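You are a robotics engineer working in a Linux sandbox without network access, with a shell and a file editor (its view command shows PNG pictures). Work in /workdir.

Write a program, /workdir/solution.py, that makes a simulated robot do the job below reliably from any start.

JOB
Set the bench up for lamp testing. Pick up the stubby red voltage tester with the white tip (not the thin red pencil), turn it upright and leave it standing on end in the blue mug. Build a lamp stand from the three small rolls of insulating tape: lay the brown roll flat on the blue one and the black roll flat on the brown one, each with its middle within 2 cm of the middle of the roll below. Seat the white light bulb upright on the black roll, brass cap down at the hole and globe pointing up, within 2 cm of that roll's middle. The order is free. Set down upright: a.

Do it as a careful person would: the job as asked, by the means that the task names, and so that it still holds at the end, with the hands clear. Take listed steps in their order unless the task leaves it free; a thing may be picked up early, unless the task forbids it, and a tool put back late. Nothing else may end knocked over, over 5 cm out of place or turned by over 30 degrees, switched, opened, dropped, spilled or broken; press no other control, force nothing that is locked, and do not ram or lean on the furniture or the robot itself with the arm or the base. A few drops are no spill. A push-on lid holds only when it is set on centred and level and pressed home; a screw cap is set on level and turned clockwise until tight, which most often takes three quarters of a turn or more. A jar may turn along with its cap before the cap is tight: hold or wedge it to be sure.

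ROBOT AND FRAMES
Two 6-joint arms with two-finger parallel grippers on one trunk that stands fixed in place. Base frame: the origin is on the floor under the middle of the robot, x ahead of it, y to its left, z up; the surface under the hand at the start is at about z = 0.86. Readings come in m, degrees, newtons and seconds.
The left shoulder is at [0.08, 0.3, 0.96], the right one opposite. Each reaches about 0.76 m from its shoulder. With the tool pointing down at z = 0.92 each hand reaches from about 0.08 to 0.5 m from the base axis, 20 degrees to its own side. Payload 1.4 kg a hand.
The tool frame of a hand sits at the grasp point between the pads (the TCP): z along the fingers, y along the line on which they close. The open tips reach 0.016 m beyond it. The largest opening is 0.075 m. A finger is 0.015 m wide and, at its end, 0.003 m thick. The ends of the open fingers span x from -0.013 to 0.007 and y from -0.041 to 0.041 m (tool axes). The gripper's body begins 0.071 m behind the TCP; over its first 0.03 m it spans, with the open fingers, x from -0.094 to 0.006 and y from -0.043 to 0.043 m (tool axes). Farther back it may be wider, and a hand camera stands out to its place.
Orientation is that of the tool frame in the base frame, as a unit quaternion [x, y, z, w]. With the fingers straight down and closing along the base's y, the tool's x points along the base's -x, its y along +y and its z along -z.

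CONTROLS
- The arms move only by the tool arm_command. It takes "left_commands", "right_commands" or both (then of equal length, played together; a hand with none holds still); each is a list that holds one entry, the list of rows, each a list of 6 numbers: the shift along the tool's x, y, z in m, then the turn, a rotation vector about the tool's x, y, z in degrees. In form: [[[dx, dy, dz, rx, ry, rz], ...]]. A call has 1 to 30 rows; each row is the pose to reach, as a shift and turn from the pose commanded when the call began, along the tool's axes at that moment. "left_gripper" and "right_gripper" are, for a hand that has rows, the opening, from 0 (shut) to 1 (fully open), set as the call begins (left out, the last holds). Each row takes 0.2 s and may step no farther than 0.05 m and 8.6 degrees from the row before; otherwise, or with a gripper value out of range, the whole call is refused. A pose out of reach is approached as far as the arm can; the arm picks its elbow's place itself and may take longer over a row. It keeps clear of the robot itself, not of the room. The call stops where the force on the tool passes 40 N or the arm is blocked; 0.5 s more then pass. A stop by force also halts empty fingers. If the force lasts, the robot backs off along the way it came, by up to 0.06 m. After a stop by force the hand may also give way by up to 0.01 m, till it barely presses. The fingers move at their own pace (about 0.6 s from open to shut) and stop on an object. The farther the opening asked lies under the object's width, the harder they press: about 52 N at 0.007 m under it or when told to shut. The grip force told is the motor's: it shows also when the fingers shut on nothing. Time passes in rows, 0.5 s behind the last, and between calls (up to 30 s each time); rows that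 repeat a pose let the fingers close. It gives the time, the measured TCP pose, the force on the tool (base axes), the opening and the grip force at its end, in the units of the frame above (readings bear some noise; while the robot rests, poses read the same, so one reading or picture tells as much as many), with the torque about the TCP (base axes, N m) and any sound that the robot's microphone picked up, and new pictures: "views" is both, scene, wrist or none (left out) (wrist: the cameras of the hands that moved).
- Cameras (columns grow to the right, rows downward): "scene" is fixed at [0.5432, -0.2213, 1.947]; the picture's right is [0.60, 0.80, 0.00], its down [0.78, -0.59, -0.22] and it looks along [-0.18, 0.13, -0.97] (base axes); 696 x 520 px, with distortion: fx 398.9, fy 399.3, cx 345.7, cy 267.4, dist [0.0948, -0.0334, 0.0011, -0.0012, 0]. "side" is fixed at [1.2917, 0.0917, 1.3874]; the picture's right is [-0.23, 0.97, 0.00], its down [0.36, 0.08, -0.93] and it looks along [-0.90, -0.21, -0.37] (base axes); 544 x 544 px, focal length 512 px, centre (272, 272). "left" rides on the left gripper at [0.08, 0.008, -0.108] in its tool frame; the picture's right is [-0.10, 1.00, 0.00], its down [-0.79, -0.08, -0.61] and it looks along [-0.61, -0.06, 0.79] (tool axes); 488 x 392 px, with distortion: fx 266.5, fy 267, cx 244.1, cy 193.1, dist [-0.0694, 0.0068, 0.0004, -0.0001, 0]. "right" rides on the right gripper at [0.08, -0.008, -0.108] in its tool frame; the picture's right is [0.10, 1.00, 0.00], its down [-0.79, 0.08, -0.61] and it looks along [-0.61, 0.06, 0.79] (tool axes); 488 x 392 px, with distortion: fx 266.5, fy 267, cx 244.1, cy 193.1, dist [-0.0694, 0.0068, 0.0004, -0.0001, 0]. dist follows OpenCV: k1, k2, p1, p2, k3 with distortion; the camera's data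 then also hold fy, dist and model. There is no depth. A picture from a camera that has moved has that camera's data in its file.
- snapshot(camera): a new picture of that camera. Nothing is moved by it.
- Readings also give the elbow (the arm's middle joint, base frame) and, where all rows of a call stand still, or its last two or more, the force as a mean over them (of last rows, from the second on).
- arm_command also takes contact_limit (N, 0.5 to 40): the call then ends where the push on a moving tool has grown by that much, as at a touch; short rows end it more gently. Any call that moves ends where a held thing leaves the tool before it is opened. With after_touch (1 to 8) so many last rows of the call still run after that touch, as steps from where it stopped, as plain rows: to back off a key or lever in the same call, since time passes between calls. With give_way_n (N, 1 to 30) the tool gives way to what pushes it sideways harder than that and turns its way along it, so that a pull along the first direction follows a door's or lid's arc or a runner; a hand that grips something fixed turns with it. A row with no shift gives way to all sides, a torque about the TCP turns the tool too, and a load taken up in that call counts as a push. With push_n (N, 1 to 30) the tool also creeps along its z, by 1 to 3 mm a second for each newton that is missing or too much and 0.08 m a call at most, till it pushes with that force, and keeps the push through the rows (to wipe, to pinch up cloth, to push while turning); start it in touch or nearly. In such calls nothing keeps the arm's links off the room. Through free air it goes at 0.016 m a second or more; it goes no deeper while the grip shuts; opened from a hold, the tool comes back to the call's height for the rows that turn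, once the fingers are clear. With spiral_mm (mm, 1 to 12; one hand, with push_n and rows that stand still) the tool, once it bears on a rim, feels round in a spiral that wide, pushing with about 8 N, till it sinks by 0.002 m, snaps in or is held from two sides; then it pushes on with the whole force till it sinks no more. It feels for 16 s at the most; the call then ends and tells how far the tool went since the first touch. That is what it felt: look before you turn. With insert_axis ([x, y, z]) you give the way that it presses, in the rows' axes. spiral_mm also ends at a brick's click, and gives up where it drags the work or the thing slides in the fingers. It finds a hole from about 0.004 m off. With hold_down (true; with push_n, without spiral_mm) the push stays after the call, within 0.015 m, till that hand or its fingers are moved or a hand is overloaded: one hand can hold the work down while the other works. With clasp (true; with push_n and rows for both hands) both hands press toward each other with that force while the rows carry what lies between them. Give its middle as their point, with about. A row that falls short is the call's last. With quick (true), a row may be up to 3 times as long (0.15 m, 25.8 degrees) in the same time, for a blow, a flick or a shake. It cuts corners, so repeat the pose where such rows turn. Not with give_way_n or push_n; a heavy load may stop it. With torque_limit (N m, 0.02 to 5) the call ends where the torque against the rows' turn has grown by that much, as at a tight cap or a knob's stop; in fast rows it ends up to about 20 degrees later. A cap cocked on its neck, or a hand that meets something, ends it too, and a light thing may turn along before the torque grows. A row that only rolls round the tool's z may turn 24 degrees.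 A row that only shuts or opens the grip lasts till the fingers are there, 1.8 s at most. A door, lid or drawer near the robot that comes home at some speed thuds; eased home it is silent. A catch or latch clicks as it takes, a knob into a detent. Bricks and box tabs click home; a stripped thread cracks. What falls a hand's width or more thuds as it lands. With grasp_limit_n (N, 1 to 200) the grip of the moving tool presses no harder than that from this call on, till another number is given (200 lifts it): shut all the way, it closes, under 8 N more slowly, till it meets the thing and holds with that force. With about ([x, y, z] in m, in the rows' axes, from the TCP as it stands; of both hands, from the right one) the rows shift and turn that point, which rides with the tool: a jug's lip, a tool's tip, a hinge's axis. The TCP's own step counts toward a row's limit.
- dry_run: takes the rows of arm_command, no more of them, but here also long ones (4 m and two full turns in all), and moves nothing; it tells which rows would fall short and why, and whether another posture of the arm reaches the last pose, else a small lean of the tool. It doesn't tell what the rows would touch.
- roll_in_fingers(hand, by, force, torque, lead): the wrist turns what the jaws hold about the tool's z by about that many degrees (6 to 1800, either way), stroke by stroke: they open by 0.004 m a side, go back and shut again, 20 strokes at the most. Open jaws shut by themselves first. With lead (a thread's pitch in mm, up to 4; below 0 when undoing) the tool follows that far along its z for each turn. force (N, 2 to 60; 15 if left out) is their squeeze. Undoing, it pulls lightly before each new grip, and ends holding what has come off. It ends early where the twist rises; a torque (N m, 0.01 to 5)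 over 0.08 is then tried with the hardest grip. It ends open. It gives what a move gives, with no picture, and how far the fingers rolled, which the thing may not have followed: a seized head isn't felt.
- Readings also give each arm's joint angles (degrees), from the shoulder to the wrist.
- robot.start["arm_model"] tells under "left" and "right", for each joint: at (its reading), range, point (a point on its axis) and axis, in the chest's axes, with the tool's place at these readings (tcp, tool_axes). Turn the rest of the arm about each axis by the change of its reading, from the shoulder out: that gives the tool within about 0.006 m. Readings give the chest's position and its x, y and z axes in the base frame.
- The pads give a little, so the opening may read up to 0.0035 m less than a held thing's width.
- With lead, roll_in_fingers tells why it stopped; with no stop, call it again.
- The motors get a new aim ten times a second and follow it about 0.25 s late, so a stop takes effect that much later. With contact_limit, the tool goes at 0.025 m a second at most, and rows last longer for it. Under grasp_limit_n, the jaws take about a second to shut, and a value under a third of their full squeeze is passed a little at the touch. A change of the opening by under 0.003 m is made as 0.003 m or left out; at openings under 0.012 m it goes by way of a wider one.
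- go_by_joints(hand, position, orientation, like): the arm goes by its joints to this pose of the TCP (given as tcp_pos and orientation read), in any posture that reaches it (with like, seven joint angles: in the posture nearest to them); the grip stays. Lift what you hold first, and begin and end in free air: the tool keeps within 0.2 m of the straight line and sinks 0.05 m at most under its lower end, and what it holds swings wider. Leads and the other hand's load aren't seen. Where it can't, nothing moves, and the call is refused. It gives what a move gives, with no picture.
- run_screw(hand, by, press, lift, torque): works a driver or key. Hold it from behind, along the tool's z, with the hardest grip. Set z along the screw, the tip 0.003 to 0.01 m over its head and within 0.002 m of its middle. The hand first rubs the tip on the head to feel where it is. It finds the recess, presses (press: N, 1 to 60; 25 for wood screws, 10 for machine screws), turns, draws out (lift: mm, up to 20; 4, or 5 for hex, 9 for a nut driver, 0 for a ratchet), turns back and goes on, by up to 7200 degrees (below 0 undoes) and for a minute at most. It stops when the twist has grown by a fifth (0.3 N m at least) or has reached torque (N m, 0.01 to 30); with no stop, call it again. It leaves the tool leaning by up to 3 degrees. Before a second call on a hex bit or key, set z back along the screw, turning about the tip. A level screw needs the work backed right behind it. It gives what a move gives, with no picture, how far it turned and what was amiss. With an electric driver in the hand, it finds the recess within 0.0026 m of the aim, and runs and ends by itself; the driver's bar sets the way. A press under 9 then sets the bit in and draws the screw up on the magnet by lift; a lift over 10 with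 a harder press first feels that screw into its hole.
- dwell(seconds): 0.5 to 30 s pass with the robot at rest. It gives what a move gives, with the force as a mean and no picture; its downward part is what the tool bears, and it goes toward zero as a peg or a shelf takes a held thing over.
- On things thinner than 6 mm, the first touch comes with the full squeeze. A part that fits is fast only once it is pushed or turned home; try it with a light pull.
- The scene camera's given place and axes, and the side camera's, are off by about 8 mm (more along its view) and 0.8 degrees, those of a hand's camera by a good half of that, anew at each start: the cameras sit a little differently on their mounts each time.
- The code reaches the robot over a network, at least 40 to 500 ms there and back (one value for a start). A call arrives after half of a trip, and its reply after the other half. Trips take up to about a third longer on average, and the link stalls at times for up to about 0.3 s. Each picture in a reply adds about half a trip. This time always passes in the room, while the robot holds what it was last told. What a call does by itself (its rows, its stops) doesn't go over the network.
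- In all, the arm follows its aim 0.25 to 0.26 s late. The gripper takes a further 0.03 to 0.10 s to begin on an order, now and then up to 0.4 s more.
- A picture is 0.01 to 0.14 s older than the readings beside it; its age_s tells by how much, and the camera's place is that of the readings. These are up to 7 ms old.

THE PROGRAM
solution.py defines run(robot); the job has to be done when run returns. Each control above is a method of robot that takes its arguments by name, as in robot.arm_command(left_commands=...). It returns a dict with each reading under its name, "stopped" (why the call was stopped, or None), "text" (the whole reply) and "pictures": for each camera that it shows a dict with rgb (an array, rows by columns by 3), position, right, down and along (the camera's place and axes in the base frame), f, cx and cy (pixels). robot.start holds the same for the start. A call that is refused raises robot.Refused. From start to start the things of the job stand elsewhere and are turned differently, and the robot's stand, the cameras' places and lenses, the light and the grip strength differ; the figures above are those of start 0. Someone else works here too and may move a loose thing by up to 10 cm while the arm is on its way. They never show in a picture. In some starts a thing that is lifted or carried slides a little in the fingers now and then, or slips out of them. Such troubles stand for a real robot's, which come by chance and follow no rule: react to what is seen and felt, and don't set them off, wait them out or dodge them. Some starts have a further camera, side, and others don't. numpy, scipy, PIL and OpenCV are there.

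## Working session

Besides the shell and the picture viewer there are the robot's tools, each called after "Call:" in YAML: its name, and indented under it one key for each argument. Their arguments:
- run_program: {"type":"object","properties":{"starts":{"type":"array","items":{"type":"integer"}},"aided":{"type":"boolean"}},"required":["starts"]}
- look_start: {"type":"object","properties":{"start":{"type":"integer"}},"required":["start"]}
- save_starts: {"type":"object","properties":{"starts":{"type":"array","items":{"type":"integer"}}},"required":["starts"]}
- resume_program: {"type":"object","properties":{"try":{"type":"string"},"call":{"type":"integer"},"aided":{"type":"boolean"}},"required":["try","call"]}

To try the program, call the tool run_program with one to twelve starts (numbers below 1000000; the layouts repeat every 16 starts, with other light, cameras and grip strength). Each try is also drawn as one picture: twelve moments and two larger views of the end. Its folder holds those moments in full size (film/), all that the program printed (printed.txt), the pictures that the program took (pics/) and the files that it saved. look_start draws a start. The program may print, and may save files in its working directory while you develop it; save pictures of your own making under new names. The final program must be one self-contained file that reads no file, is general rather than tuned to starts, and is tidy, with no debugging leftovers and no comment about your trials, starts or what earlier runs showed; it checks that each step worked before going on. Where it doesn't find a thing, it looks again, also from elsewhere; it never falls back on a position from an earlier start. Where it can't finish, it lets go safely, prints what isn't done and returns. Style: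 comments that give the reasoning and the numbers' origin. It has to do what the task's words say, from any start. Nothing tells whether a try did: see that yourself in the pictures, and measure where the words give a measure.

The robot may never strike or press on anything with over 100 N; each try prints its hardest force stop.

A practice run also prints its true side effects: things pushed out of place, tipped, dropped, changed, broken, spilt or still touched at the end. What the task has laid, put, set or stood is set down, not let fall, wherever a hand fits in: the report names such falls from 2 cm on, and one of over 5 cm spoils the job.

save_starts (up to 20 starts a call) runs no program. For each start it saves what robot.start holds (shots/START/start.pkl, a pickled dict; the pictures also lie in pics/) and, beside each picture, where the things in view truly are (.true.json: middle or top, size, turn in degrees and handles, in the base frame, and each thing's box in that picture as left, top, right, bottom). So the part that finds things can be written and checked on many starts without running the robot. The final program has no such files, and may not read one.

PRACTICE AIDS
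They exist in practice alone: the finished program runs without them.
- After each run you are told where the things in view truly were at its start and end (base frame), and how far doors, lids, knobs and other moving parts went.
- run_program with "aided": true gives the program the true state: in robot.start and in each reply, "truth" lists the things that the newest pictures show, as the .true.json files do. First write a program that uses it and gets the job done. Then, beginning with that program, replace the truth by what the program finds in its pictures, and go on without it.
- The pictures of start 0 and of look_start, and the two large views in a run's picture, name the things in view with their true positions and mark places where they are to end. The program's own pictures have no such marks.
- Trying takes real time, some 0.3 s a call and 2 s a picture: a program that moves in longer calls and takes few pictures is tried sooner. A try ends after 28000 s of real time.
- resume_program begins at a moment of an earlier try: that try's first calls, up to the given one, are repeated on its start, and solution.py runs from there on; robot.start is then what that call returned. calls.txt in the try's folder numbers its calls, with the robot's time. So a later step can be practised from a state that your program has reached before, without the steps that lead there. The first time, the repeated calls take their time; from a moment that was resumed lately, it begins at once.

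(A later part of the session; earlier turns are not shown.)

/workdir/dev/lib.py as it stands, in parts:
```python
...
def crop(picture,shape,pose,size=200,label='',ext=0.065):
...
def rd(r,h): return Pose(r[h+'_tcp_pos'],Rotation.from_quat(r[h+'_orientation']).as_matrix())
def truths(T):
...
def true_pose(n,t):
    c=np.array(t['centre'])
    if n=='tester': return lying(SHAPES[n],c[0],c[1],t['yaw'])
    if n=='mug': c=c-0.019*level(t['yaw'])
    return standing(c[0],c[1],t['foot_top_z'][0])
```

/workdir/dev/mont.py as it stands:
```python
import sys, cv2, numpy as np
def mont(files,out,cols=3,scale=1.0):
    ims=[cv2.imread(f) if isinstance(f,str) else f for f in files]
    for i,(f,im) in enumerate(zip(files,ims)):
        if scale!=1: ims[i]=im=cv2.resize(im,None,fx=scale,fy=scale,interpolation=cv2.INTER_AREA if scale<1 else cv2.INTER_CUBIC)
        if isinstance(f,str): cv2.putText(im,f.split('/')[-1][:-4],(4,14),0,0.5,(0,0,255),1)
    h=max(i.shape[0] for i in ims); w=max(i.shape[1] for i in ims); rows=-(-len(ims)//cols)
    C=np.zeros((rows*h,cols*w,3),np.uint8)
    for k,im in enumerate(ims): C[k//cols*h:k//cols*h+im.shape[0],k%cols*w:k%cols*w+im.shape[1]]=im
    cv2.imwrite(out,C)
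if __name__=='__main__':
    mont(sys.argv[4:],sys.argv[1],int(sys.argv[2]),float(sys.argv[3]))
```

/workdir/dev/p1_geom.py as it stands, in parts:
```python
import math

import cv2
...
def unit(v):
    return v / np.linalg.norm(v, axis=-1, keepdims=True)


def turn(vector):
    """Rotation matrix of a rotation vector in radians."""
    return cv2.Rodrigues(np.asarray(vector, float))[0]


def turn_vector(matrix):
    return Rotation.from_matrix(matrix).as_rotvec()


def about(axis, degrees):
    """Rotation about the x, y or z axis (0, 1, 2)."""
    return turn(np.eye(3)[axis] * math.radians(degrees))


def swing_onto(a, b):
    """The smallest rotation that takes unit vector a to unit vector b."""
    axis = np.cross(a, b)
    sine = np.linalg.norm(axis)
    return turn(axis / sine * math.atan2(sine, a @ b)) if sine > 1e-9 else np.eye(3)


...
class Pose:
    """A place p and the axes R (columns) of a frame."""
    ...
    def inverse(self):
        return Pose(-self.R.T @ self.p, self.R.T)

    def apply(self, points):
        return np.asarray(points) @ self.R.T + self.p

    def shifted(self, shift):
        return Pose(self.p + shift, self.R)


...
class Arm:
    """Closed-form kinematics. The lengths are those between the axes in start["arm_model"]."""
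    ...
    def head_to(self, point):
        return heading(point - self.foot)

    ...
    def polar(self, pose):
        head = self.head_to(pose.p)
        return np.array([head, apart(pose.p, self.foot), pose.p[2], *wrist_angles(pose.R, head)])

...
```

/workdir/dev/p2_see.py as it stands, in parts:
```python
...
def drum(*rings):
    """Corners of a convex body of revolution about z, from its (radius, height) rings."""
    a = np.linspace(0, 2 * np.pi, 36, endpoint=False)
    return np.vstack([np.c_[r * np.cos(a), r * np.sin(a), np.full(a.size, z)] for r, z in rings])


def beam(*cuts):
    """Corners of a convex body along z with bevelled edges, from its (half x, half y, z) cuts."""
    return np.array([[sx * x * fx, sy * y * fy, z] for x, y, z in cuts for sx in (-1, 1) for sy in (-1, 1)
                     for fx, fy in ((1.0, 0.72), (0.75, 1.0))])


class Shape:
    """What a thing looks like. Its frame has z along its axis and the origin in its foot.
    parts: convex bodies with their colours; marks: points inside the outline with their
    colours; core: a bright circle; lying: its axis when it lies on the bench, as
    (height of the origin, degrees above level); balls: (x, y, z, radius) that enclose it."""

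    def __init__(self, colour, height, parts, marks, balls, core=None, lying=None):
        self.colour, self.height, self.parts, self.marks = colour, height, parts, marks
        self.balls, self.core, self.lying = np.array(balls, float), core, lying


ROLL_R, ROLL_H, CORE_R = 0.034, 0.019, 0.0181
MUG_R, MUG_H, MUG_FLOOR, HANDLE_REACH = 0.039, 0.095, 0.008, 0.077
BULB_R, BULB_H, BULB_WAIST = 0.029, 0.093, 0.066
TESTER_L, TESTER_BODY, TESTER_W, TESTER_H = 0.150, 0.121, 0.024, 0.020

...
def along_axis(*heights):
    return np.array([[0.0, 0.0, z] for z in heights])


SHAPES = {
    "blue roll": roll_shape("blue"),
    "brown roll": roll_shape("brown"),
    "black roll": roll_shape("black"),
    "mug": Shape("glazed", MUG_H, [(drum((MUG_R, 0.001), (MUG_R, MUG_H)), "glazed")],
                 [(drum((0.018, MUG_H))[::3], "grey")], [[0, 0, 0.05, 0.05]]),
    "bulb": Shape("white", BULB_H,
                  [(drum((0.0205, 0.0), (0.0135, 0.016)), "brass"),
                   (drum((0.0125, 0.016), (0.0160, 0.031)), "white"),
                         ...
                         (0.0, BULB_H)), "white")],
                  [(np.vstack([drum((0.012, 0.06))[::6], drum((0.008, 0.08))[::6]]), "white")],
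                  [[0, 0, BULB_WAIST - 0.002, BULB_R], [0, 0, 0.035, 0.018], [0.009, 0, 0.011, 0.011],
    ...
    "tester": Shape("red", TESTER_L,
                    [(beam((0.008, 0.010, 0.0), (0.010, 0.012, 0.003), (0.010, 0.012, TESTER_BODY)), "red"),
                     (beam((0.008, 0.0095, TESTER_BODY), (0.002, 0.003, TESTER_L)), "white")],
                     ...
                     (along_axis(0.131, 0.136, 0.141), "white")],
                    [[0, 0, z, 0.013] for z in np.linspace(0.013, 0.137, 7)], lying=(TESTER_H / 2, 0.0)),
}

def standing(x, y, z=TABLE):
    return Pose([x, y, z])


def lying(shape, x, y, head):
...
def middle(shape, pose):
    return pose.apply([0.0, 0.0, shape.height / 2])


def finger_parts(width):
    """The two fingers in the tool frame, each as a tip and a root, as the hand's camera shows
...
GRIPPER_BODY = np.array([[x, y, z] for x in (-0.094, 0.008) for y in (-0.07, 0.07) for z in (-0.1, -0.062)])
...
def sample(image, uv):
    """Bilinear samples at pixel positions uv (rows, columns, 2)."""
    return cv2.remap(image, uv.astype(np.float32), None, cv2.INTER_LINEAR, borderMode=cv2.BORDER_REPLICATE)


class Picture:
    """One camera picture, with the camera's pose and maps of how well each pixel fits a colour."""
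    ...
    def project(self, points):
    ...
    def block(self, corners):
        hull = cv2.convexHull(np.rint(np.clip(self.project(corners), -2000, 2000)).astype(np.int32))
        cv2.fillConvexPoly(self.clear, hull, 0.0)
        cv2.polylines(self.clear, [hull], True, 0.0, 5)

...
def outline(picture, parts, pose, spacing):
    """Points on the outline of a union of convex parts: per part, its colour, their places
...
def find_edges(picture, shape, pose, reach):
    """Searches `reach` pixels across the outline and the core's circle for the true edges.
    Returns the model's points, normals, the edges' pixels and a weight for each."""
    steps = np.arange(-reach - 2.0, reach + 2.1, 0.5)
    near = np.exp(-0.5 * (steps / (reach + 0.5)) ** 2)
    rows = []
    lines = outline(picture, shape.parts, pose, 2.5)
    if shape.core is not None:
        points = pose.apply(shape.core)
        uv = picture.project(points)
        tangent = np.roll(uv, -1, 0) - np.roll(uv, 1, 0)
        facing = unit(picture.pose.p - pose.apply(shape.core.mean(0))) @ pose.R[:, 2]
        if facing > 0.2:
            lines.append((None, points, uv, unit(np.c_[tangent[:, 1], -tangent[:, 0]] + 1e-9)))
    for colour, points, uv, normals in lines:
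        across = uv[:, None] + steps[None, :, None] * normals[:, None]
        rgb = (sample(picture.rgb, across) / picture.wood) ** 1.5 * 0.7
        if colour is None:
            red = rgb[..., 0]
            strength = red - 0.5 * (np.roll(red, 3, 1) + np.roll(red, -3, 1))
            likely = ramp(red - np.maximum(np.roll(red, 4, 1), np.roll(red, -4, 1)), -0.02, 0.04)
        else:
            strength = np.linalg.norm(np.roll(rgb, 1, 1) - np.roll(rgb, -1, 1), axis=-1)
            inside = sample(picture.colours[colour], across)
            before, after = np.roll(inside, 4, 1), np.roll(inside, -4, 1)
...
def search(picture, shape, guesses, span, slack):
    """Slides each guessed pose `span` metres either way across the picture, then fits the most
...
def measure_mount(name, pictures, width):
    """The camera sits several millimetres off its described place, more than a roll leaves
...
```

```bash
cd /workdir/dev; python - <<'E'
s=open('p2_see.py').read()
s=s.replace("rgb = (sample(picture.rgb, across) / picture.wood) ** 1.5 * 0.7","rgb = 0.7 * (sample(picture.rgb, across) / picture.wood) ** 1.5     # nearly linear light: unbiased edges")
s=s.replace("ROLL_R, ROLL_H, CORE_R = 0.034, 0.019, 0.0181","ROLL_R, ROLL_H, CORE_R = 0.0336, 0.019, 0.0189")
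s=s.replace("MUG_R, MUG_H, MUG_FLOOR, HANDLE_REACH = 0.039, 0.095, 0.008, 0.077","MUG_R, MUG_H, MUG_FLOOR, HANDLE_REACH = 0.040, 0.095, 0.008, 0.077")
s=s.replace("BULB_R, BULB_H, BULB_WAIST = 0.029, 0.093, 0.066","BULB_R, BULB_H, BULB_WAIST = 0.0292, 0.093, 0.067")
s=s.replace("TESTER_L, TESTER_BODY, TESTER_W, TESTER_H = 0.150, 0.121, 0.024, 0.020","TESTER_L, TESTER_BODY, TESTER_W, TESTER_H = 0.149, 0.116, 0.023, 0.0196")
s=s.replace("drum((MUG_R, 0.001), (MUG_R, MUG_H))","drum((0.0376, 0.0027), (MUG_R, MUG_H))")
old=s[s.index("                  [(drum((0.0205, 0.0)"):s.index("                  [(np.vstack([drum((0.012, 0.06))")]
s=s.replace(old,'''                  [(drum((0.0215, 0.0), (0.0132, 0.016)), "brass"),
                   (drum((0.0139, 0.016), (0.0168, 0.0257)), "white"),
                   (drum((0.0168, 0.0257), (0.0273, 0.051), (BULB_R, BULB_WAIST), (0.0203, 0.0855),
                         (0.0, BULB_H)), "white")],
''')
old=s[s.index("                    [(beam((0.008, 0.010, 0.0)"):s.index("                    [[0, 0, z, 0.013]")]
s=s.replace(old,'''                    [(beam((0.0076, 0.0094, 0.0), (0.0096, 0.0113, 0.003), (0.0096, 0.0113, TESTER_BODY)), "red"),
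                     (beam((0.008, 0.009, TESTER_BODY), (0.0012, 0.002, TESTER_L)), "white")],
                    [(along_axis(0.008, 0.015, 0.06, 0.068, 0.076, 0.111), "red"),
                     (along_axis(0.124, 0.130, 0.136), "white")],
''')
open('p2_see.py','w').write(s)
E
cat > t_fit.py <<'E'
from lib import *
from collections import defaultdict
C={(s,i):Pose(p,R) for s,i,h,p,R in pickle.load(open('truecams.pkl','rb'))}
E=defaultdict(list); ims=[]
for s in (0,2,3,7,9,12,13,14):
    st,L=pickle.load(open(f'/workdir/runs/003_start{s}/log.pkl','rb'))
    M={h:measure_mount(h,[st['pictures'][h]]+[r['pictures'][h] for tag,hh,p,R,r in L if hh==h][:1],0.075)[0] for h in('left','right')}
    T0=truths(st['truth'])
    for i,(tag,h,p,R,r) in enumerate(L):
        if tag=='park': continue
        tool=rd(r,h); P=Picture(r['pictures'][h],tool@M[h])
        for part in finger_parts(0.075)+[GRIPPER_BODY]: P.block(tool.apply(part))
        n={'voltage pen':'tester','mug':'mug','lamp marked a':'bulb'}.get(tag) or ['brown roll','blue roll','black roll'][(i-2)//2]
        cand=[t for t in r['truth'] if t['name']==tag]; t=min(cand,key=lambda t:np.linalg.norm(np.array(t['centre'])-T0[n]['centre'])) if cand else T0[n]
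        tp=true_pose(n,t); sh=SHAPES[n]
        G=[tp.shifted(P.pose.R[:,2]*d) for d in (-0.02,-0.01,0,0.01,0.02)]
        pose,sc=search(P,sh,G,0.036,[.03,.03,.03]+([6,3,2] if n=='tester' else [3,3,.01]))
        if pose is None: print(s,n,'none'); continue
        if sc<0.6: ims.append(crop(P,sh,pose,240,f'{s} {i} {sc:.2f}',0.05))
        if (s,i) in C:
            a=P.pose.inverse()@pose; b=C[s,i].inverse()@tp
            E[n].append([*(1000*(middle(sh,a)-middle(sh,b))),*np.degrees(turn_vector(swing_onto(b.R[:,2],a.R[:,2]))),sc*100])
            if n=='brown roll' or n=='bulb' or n=='tester':
                true_tool=C[s,i]@M[h].inverse(); az=about(2,-Arm(st,h).head_to(tool.p))
                print(s,i,h[0],'tilt %3.0f'%Arm(st,h).polar(tool)[3],'dp',az@(true_tool.p-tool.p)*1000,'dR',az@np.degrees(turn_vector(true_tool.R@tool.R.T)))
for n,e in E.items(): print(n,len(e),np.mean(e,0),np.std(e,0))
mont(ims,'/workdir/v/a.png',6)
E
python t_fit.py
```

```text
0 2 r tilt  20 dp [-3.1 -1.4 -0.9] dR [ 1.7  0.1 -0.5]
0 3 r tilt  20 dp [-3.2 -1.6 -0.7] dR [ 1.7  0.1 -0.4]
0 11 l tilt  17 dp [ 0.5 -2.6  9.5] dR [ 2.9  3.6 -4.4]
2 2 r tilt  41 dp [-4.2  0.1  4.2] dR [-0.6 -1.1  0.4]
2 3 r tilt  41 dp [-3.9  0.   4. ] dR [-0.6 -1.1  0.4]
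3 2 r tilt  40 dp [-4.3 -1.2  4.8] dR [-0.1 -1.7 -2.1]
3 3 r tilt  40 dp [-4.4 -0.4  4.7] dR [ 0.  -1.5 -2.2]
7 2 r tilt  21 dp [-2.9  0.1 -6.2] dR [-0.2  4.5 -0.5]
7 3 r tilt  20 dp [-3.2 -0.6 -5.7] dR [-0.4  4.7 -0.8]
7 8 r tilt  40 dp [ -3.4   1.2 -12.5] dR [-0.2  4.5 -0.6]
7 11 l tilt  16 dp [-3.1 -1.5  0. ] dR [1.3 0.5 2.3]
7 12 l tilt   9 dp [ 10.3   8.7 -14.5] dR [-2.4  2.2  0.2]
9 2 r tilt  10 dp [-2.8 -1.2 -0.8] dR [ 0.4  0.9 -1. ]
9 3 r tilt  11 dp [-2.5  0.5 -0.9] dR [ 0.4  0.7 -0.6]
9 8 r tilt  22 dp [-1.5  1.1 -1.9] dR [ 0.7  1.3 -0.8]
9 11 l tilt  18 dp [-3.7  5.2 -4.4] dR [ 0.6  3.2 -1.8]
9 12 l tilt  11 dp [-4.4  7.  -2.5] dR [ 0.4  2.7 -1.8]
12 2 r tilt  40 dp [-3.2 -1.4 -2.8] dR [-1.5  0.8  0.9]
12 3 r tilt  40 dp [-3.2 -2.4 -2.2] dR [-1.2  1.2  0.9]
12 11 l tilt  14 dp [-0.1  4.1  0.8] dR [-2.   0.2 -0.1]
12 12 l tilt   5 dp [-2.7 -0.7  8.1] dR [0.5 1.5 1.4]
13 2 r tilt  10 dp [-0.8 -5.2  2.7] dR [ 3.  -3.7 -0.9]
13 3 r tilt   9 dp [-1.  -4.3  2.8] dR [ 3.  -3.7 -1. ]
13 11 l tilt  17 dp [-5.   3.9 -0.2] dR [0.2 1.2 1.7]
13 12 l tilt  10 dp [-2.4  1.4  0.4] dR [0.5 2.  1.4]
14 2 r tilt  23 dp [-2.6 -0.3  0.7] dR [-0.3 -1.   1.1]
14 3 r tilt  22 dp [-2.6 -1.2  0.4] dR [-0.4 -1.1  1.1]
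14 11 l tilt  27 dp [  1.5  12.5 -17.2] dR [-1.5 -1.3 -4.4]
14 12 l tilt  24 dp [  5.    6.1 -15.5] dR [-0.7 -1.9 -4.3]
brown roll 16 [ 0.1  0.1 -0.4  0.3  0.1  0.1 97.2] [0.1 0.2 0.6 0.4 0.1 0.2 2. ]
blue roll 16 [ 0.2  0.1 -0.4  0.4  0.1  0.1 98.1] [0.9 0.2 0.3 0.6 0.1 0.2 0.7]
black roll 16 [ 0.   0.2 -0.6  0.3  0.   0.  96.4] [0.2 0.2 0.2 0.2 0.1 0.2 1.8]
tester 11 [ 1.  -1.2  2.9  0.5 -0.5 -0.1 72.5] [ 1.4  4.3 11.5  1.7  2.2  1.  14.2]
mug 14 [ 0.1  0.2  0.7 -0.6  0.1 -0.  74.9] [ 0.4  0.9  2.   1.4  0.1  0.5 12.6]
bulb 2 [-0.1  0.1 -0.1 -0.   0.   0.  92. ] [0.  0.2 0.6 0.1 0.1 0.1 0.7]
```

View /workdir/v/a.png

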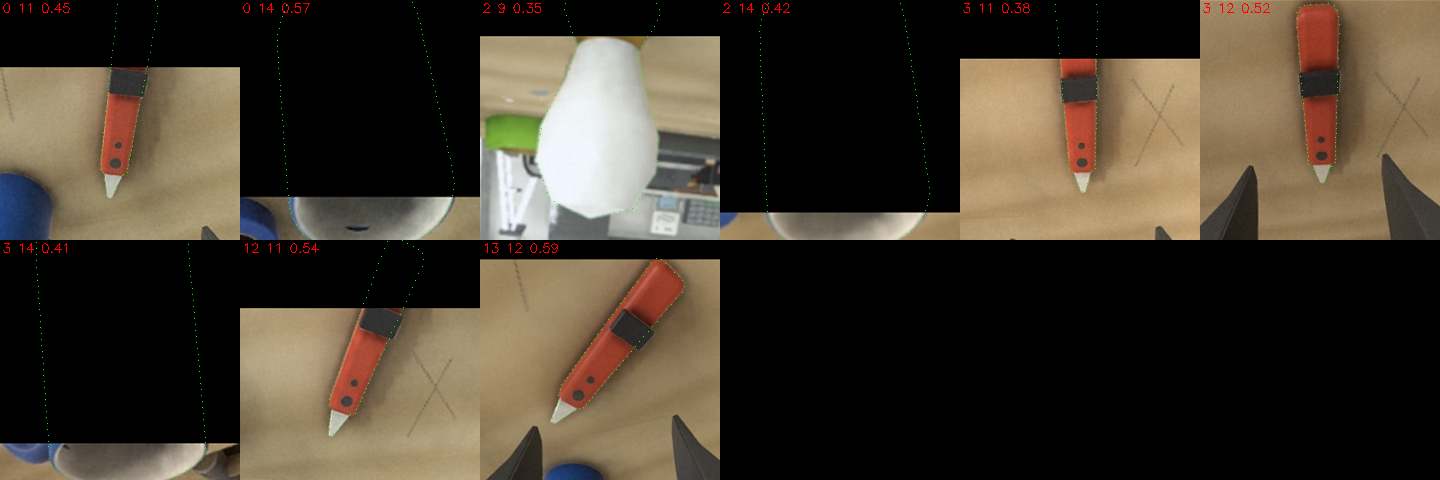

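```bash
cd /workdir/dev; cat > z2.py <<'E'
from lib import *
ims=[]
for s,i in ((3,12),(7,12),(9,12),(13,12),(2,12),(14,12)):
    st,L=pickle.load(open(f'/workdir/runs/003_start{s}/log.pkl','rb'))
    h='left'; M=measure_mount(h,[st['pictures'][h]]+[r['pictures'][h] for tag,hh,p,R,r in L if hh==h][:1],0.075)[0]
    r=L[i][4]; tool=rd(r,h); P=Picture(r['pictures'][h],tool@M); sh=SHAPES['tester']
    tp=true_pose('tester',truths(r['truth'])['tester'])
    pose,sc=search(P,sh,[tp.shifted(P.pose.R[:,2]*d) for d in (-0.02,-0.01,0,0.01,0.02)],0.036,[.03,.03,.03,6,3,2])
    # rectify onto the top face
    z,y=np.meshgrid(np.arange(-0.005,0.155,0.0002),np.arange(-0.025,0.025,0.0002))
    uv=P.project(pose.apply(np.dstack([np.full_like(z,0.0096),y,z])))
    im=np.ascontiguousarray(sample(np.asarray(P.data['rgb']),uv)[:,:,::-1])
    for k in range(0,151,10): cv2.line(im,(25+k*5,0),(25+k*5,12),(255,255,0),1); cv2.putText(im,str(k),(15+k*5,25),0,0.4,(255,255,0),1)
    cv2.line(im,(0,125),(800,125),(255,255,0),1); cv2.putText(im,str((pose.inverse().apply(P.pose.p)*1000).round()),(5,240),0,0.5,(255,255,255),1)
    ims.append(im)
mont(ims,'/workdir/v/a.png',2)
E
python z2.py
```

```text
(no output)
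```

View /workdir/v/a.png

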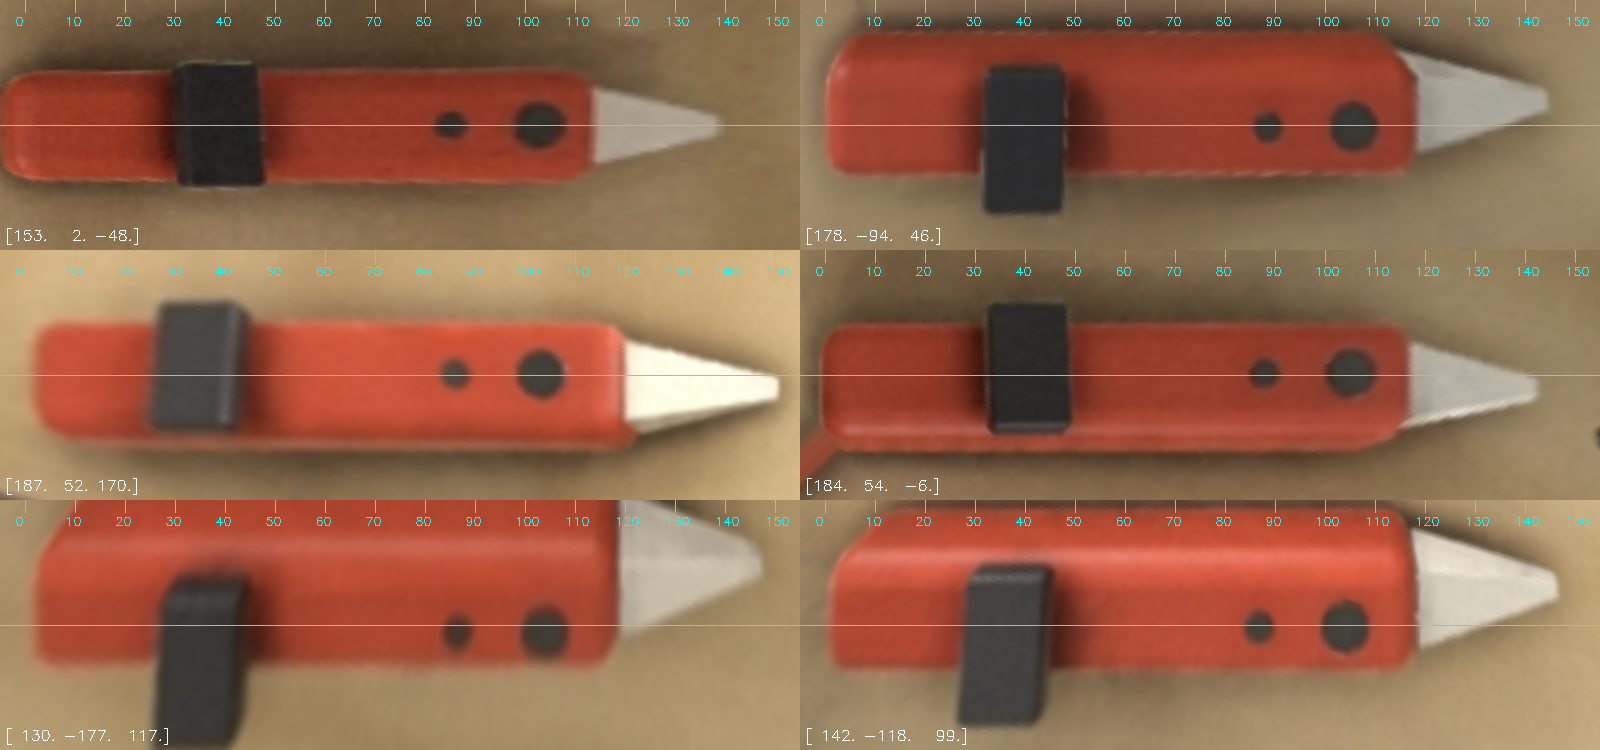

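```bash
cd /workdir/dev; python - <<'E'
s=open('p2_see.py').read()
old=s[s.index("def beam("):s.index("class Shape:")]
s=s.replace(old,'''def beam(rounding, *cuts):
    """Corners of a convex body along z with rounded edges, from its (half x, half y, z) cuts."""
    ball = unit(np.array([v for v in itertools.product((-1, 0, 1), repeat=3) if any(v)], float))
    inner = np.array([[sx * (x - rounding), sy * (y - rounding), z + end * rounding]
                      for (x, y, z), end in zip(cuts, (1, -1)) for sx in (-1, 1) for sy in (-1, 1)])
    return (inner[:, None] + rounding * ball).reshape(-1, 3)


''')
s=s.replace('''    colours; core: a bright circle; lying''','''    colours; core: a bright circle; details: small bodies on it; lying''')
s=s.replace("core=None, lying=None):","core=None, details=(), lying=None):").replace("self.balls, self.core, self.lying = np.array(balls, float), core, lying","self.balls, self.core, self.details, self.lying = np.array(balls, float), core, details, lying")
old=s[s.index("                    [(beam((0.0076"):s.index("}\n\n\ndef standing")]
s=s.replace(old,'''                    [(beam(0.0035, (0.0098, 0.0111, 0.0), (0.0098, 0.0111, TESTER_BODY)), "red"),
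                     (beam(0.0, (0.008, 0.008, TESTER_BODY), (0.002, 0.002, TESTER_L)), "white")],
                    [(along_axis(0.008, 0.015, 0.06, 0.068, 0.076, 0.111), "red"),
                     (along_axis(0.134, 0.140), "white")],
                    [[0, 0, z, 0.013] for z in np.linspace(0.013, 0.137, 7)],
                    details=[(drum((0.003, 0.01)) @ about(1, -90) + [0, 0, 0.087], "black"),
                             (drum((0.005, 0.01)) @ about(1, -90) + [0, 0, 0.1045], "black")],
                    lying=(TESTER_H / 2, 0.0)),
''')
s=s.replace('''    lines = outline(picture, shape.parts, pose, 2.5)
''','''    lines = [line for parts in (shape.parts, shape.details) for line in outline(picture, parts, pose, 2.5)]
''')
open('p2_see.py','w').write(s)
s=open('p1_geom.py').read().replace("import math\n","import itertools\nimport math\n"); open('p1_geom.py','w').write(s)
E
cat > cal_tester.py <<'E'
from lib import *
import copy
np.set_printoptions(precision=2)
P0=dict(tw=11.1,th=9.8,tb=117,rr=3.5,uw=8,uh=8,vw=2,vh=2,d1=87,r1=3,d2=104.5,r2=5,dh=10,sx=14,sh=3,sw=11,s0=32,s1=46,sa=7,tl=149)
K=list(P0)
def mk(x):
    p={k:v/1000 for k,v in zip(K,x)}; s=copy.copy(SHAPES['tester'])
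    s.parts=[(beam(p['rr'],(p['th'],p['tw'],0),(p['th'],p['tw'],p['tb'])),'red'),(beam(0,(p['uh'],p['uw'],p['tb']),(p['vh'],p['vw'],p['tl'])),'white')]
    s.details=[(drum((p['r1'],p['dh']))@about(1,-90)+[0,0,p['d1']],'black'),(drum((p['r2'],p['dh']))@about(1,-90)+[0,0,p['d2']],'black'),
      (beam(0.001,(p['sh'],p['sw'],p['s0']),(p['sh'],p['sw'],p['s1']))@about(2,p['sa']*1000)+[p['sx'],0,0],'black')]
    return s
x=np.array(list(P0.values()),float); x0=x.copy(); V=[]; sig=np.full(len(x),1.5); sig[K.index('sa')]=15; sig[K.index('tl')]=.3
C={(s,i):Pose(p,R) for s,i,h,p,R in pickle.load(open('truecams.pkl','rb'))}
for s in (0,2,3,7,9,12,13,14):
    st,L=pickle.load(open(f'/workdir/runs/003_start{s}/log.pkl','rb'))
    h='left'; M=measure_mount(h,[st['pictures'][h]]+[r['pictures'][h] for tag,hh,p,R,r in L if hh==h][:1],0.075)[0]
    for i in (11,12):
        r=L[i][4]; tool=rd(r,h); P=Picture(r['pictures'][h],tool@M); sh=mk(x)
        for part in finger_parts(0.075)+[GRIPPER_BODY]: P.block(tool.apply(part))
        tp=true_pose('tester',truths(r['truth'])['tester'])
        pose,sc=search(P,sh,[tp.shifted(P.pose.R[:,2]*d) for d in (-0.02,-0.01,0,0.01,0.02)],0.036,[.03,.03,.03,6,4,4])
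        V.append([s,i,P,pose,tp,tool,Arm(st,h)])
def edges_of(P,sh,pose,reach):
    pts,nm,e,w=find_edges(P,sh,pose,reach); uv=P.project(pts)
    sup=np.array([np.abs((P.project(pose.apply(c))@nm.T).max(0)-(uv*nm).sum(1)) for c,_ in sh.parts+sh.details])
    return sup.argmin(0),nm,e,w
def resid(P,sh,pose,E):
    part,nm,e,w=E; r=np.zeros(len(e))
    for j,(c,_) in enumerate(sh.parts+sh.details):
        k=part==j
        if k.any(): r[k]=(e[k]*nm[k]).sum(1)-(P.project(pose.apply(c))@nm[k].T).max(0)
    return r
for it,reach in enumerate((5,4,4,3,3,2,2,2,2,2)):
    S=mk(x); Sd=[mk(x+0.1*e) for e in np.eye(len(x))]; H=np.diag(sig**-2.); g=-(x-x0)/sig**2; keep=[]; R=[]
    for v in V:
        s,i,P,pose,tp,*_=v; E=edges_of(P,S,pose,reach); r=resid(P,S,pose,E); w=E[3]*np.clip(1-(r/(reach+.5))**2,0,1)**2*0.3/0.4**2
        Jx=np.stack([(resid(P,d,pose,E)-r)/0.1 for d in Sd],1)
        Jc=np.stack([(resid(P,S,Pose(pose.p+e[:3],turn(e[3:])@pose.R),E)-r)/1e-4 for e in np.eye(6)*1e-4],1)
        pr=np.diag([1/.03**2]*3+[1/.05**2]*3); cur=np.r_[pose.p-tp.p,turn_vector(pose.R@tp.R.T)]
        A=Jc.T@(w[:,None]*Jc)+pr; B=Jc.T@(w[:,None]*Jx); b=-Jc.T@(w*r)-pr@cur; Ai=np.linalg.inv(A)
        H+=Jx.T@(w[:,None]*Jx)-B.T@Ai@B; g+=-Jx.T@(w*r)-B.T@Ai@b; keep.append((v,Ai,B,b)); R.append(r[w>0.1])
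    dx=np.linalg.solve(H,g); x+=dx
    for v,Ai,B,b in keep:
        e=Ai@(b-B@dx); v[3]=Pose(v[3].p+e[:3],turn(e[3:])@v[3].R)
    print(it,'rms %.3f'%np.concatenate(R).std(),end=' ')
print({k:round(float(v),2) for k,v in zip(K,x)}); print(np.sqrt(np.diag(np.linalg.inv(H))))
np.set_printoptions(precision=1)
S=mk(x)
for s,i,P,pose,tp,tool,arm in V:
    pose,sc=search(P,S,[tp.shifted(P.pose.R[:,2]*d) for d in (-0.02,-0.01,0,0.01,0.02)],0.036,[.03,.03,.03,6,3,3])
    tt=tp@pose.inverse()@tool; az=about(2,-arm.head_to(tool.p))
    print(s,i,'%.2f'%sc,'dp',az@(tt.p-tool.p)*1000,'dR',az@np.degrees(turn_vector(tt.R@tool.R.T)))
E
python cal_tester.py
```

```text
0 rms 0.935 1 rms 0.657 2 rms 0.611 3 rms 0.575 4 rms 0.572 5 rms 0.516 6 rms 0.497 7 rms 0.492 8 rms 0.486 9 rms 0.481 {'tw': 11.99, 'th': 10.05, 'tb': 118.88, 'rr': 6.1, 'uw': 7.85, 'uh': 6.47, 'vw': 1.68, 'vh': 0.85, 'd1': 86.31, 'r1': 2.93, 'd2': 103.32, 'r2': 4.96, 'dh': 10.39, 'sx': 15.54, 'sh': 1.16, 'sw': 12.35, 's0': 30.76, 's1': 45.92, 'sa': 6.61, 'tl': 149.07}
[0.06 0.17 0.28 0.17 0.24 0.39 0.26 0.36 0.22 0.06 0.24 0.05 0.12 0.15 0.16 0.08 0.12 0.15 0.57 0.28]
0 11 0.59 dp [-4.   3.2 -3.9] dR [ 0.3 -0.4 -4.6]
0 12 0.70 dp [-2.2  3.6 -2.1] dR [-0.7 -0.3 -4.6]
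2 11 0.85 dp [-2.5 -5.5  9.3] dR [ 1.4 -1.4  4.4]
2 12 0.86 dp [-4.3 -2.7  8.2] dR [ 1.  -1.9  4.5]
3 11 0.60 dp [-6.1  1.7 -9.4] dR [-0.8  1.6  0.5]
3 12 0.69 dp [-5.9  4.  -8.5] dR [-0.6  1.6  0.9]
7 11 0.88 dp [-5.7 -5.4 -1.9] dR [ 2.7 -0.8  3.4]
7 12 0.87 dp [-3.7 -2.  -1.9] dR [ 2.7 -0.8  3.1]
9 11 0.80 dp [-2.1  8.1 -4.8] dR [-0.5  3.6 -1.8]
9 12 0.81 dp [-3.1  9.4 -1.8] dR [-1.   3.7 -1.8]
12 11 0.62 dp [-3.2  5.2 -1.5] dR [-2.8 -1.4  0.2]
12 12 0.69 dp [-3.2  2.  -0.4] dR [-1.7 -1.6  0.4]
13 11 0.67 dp [-7.2  2.2 -3.5] dR [ 0.6 -0.4  1.4]
13 12 0.75 dp [-5.1  0.7 -2.8] dR [ 0.6 -0.4  1.1]
14 11 0.87 dp [-6.5 -5.1 -2.9] dR [ 4.  -0.1 -0.2]
14 12 0.86 dp [-6.5 -1.7 -2.3] dR [ 3.8 -1.2 -0.2]
```

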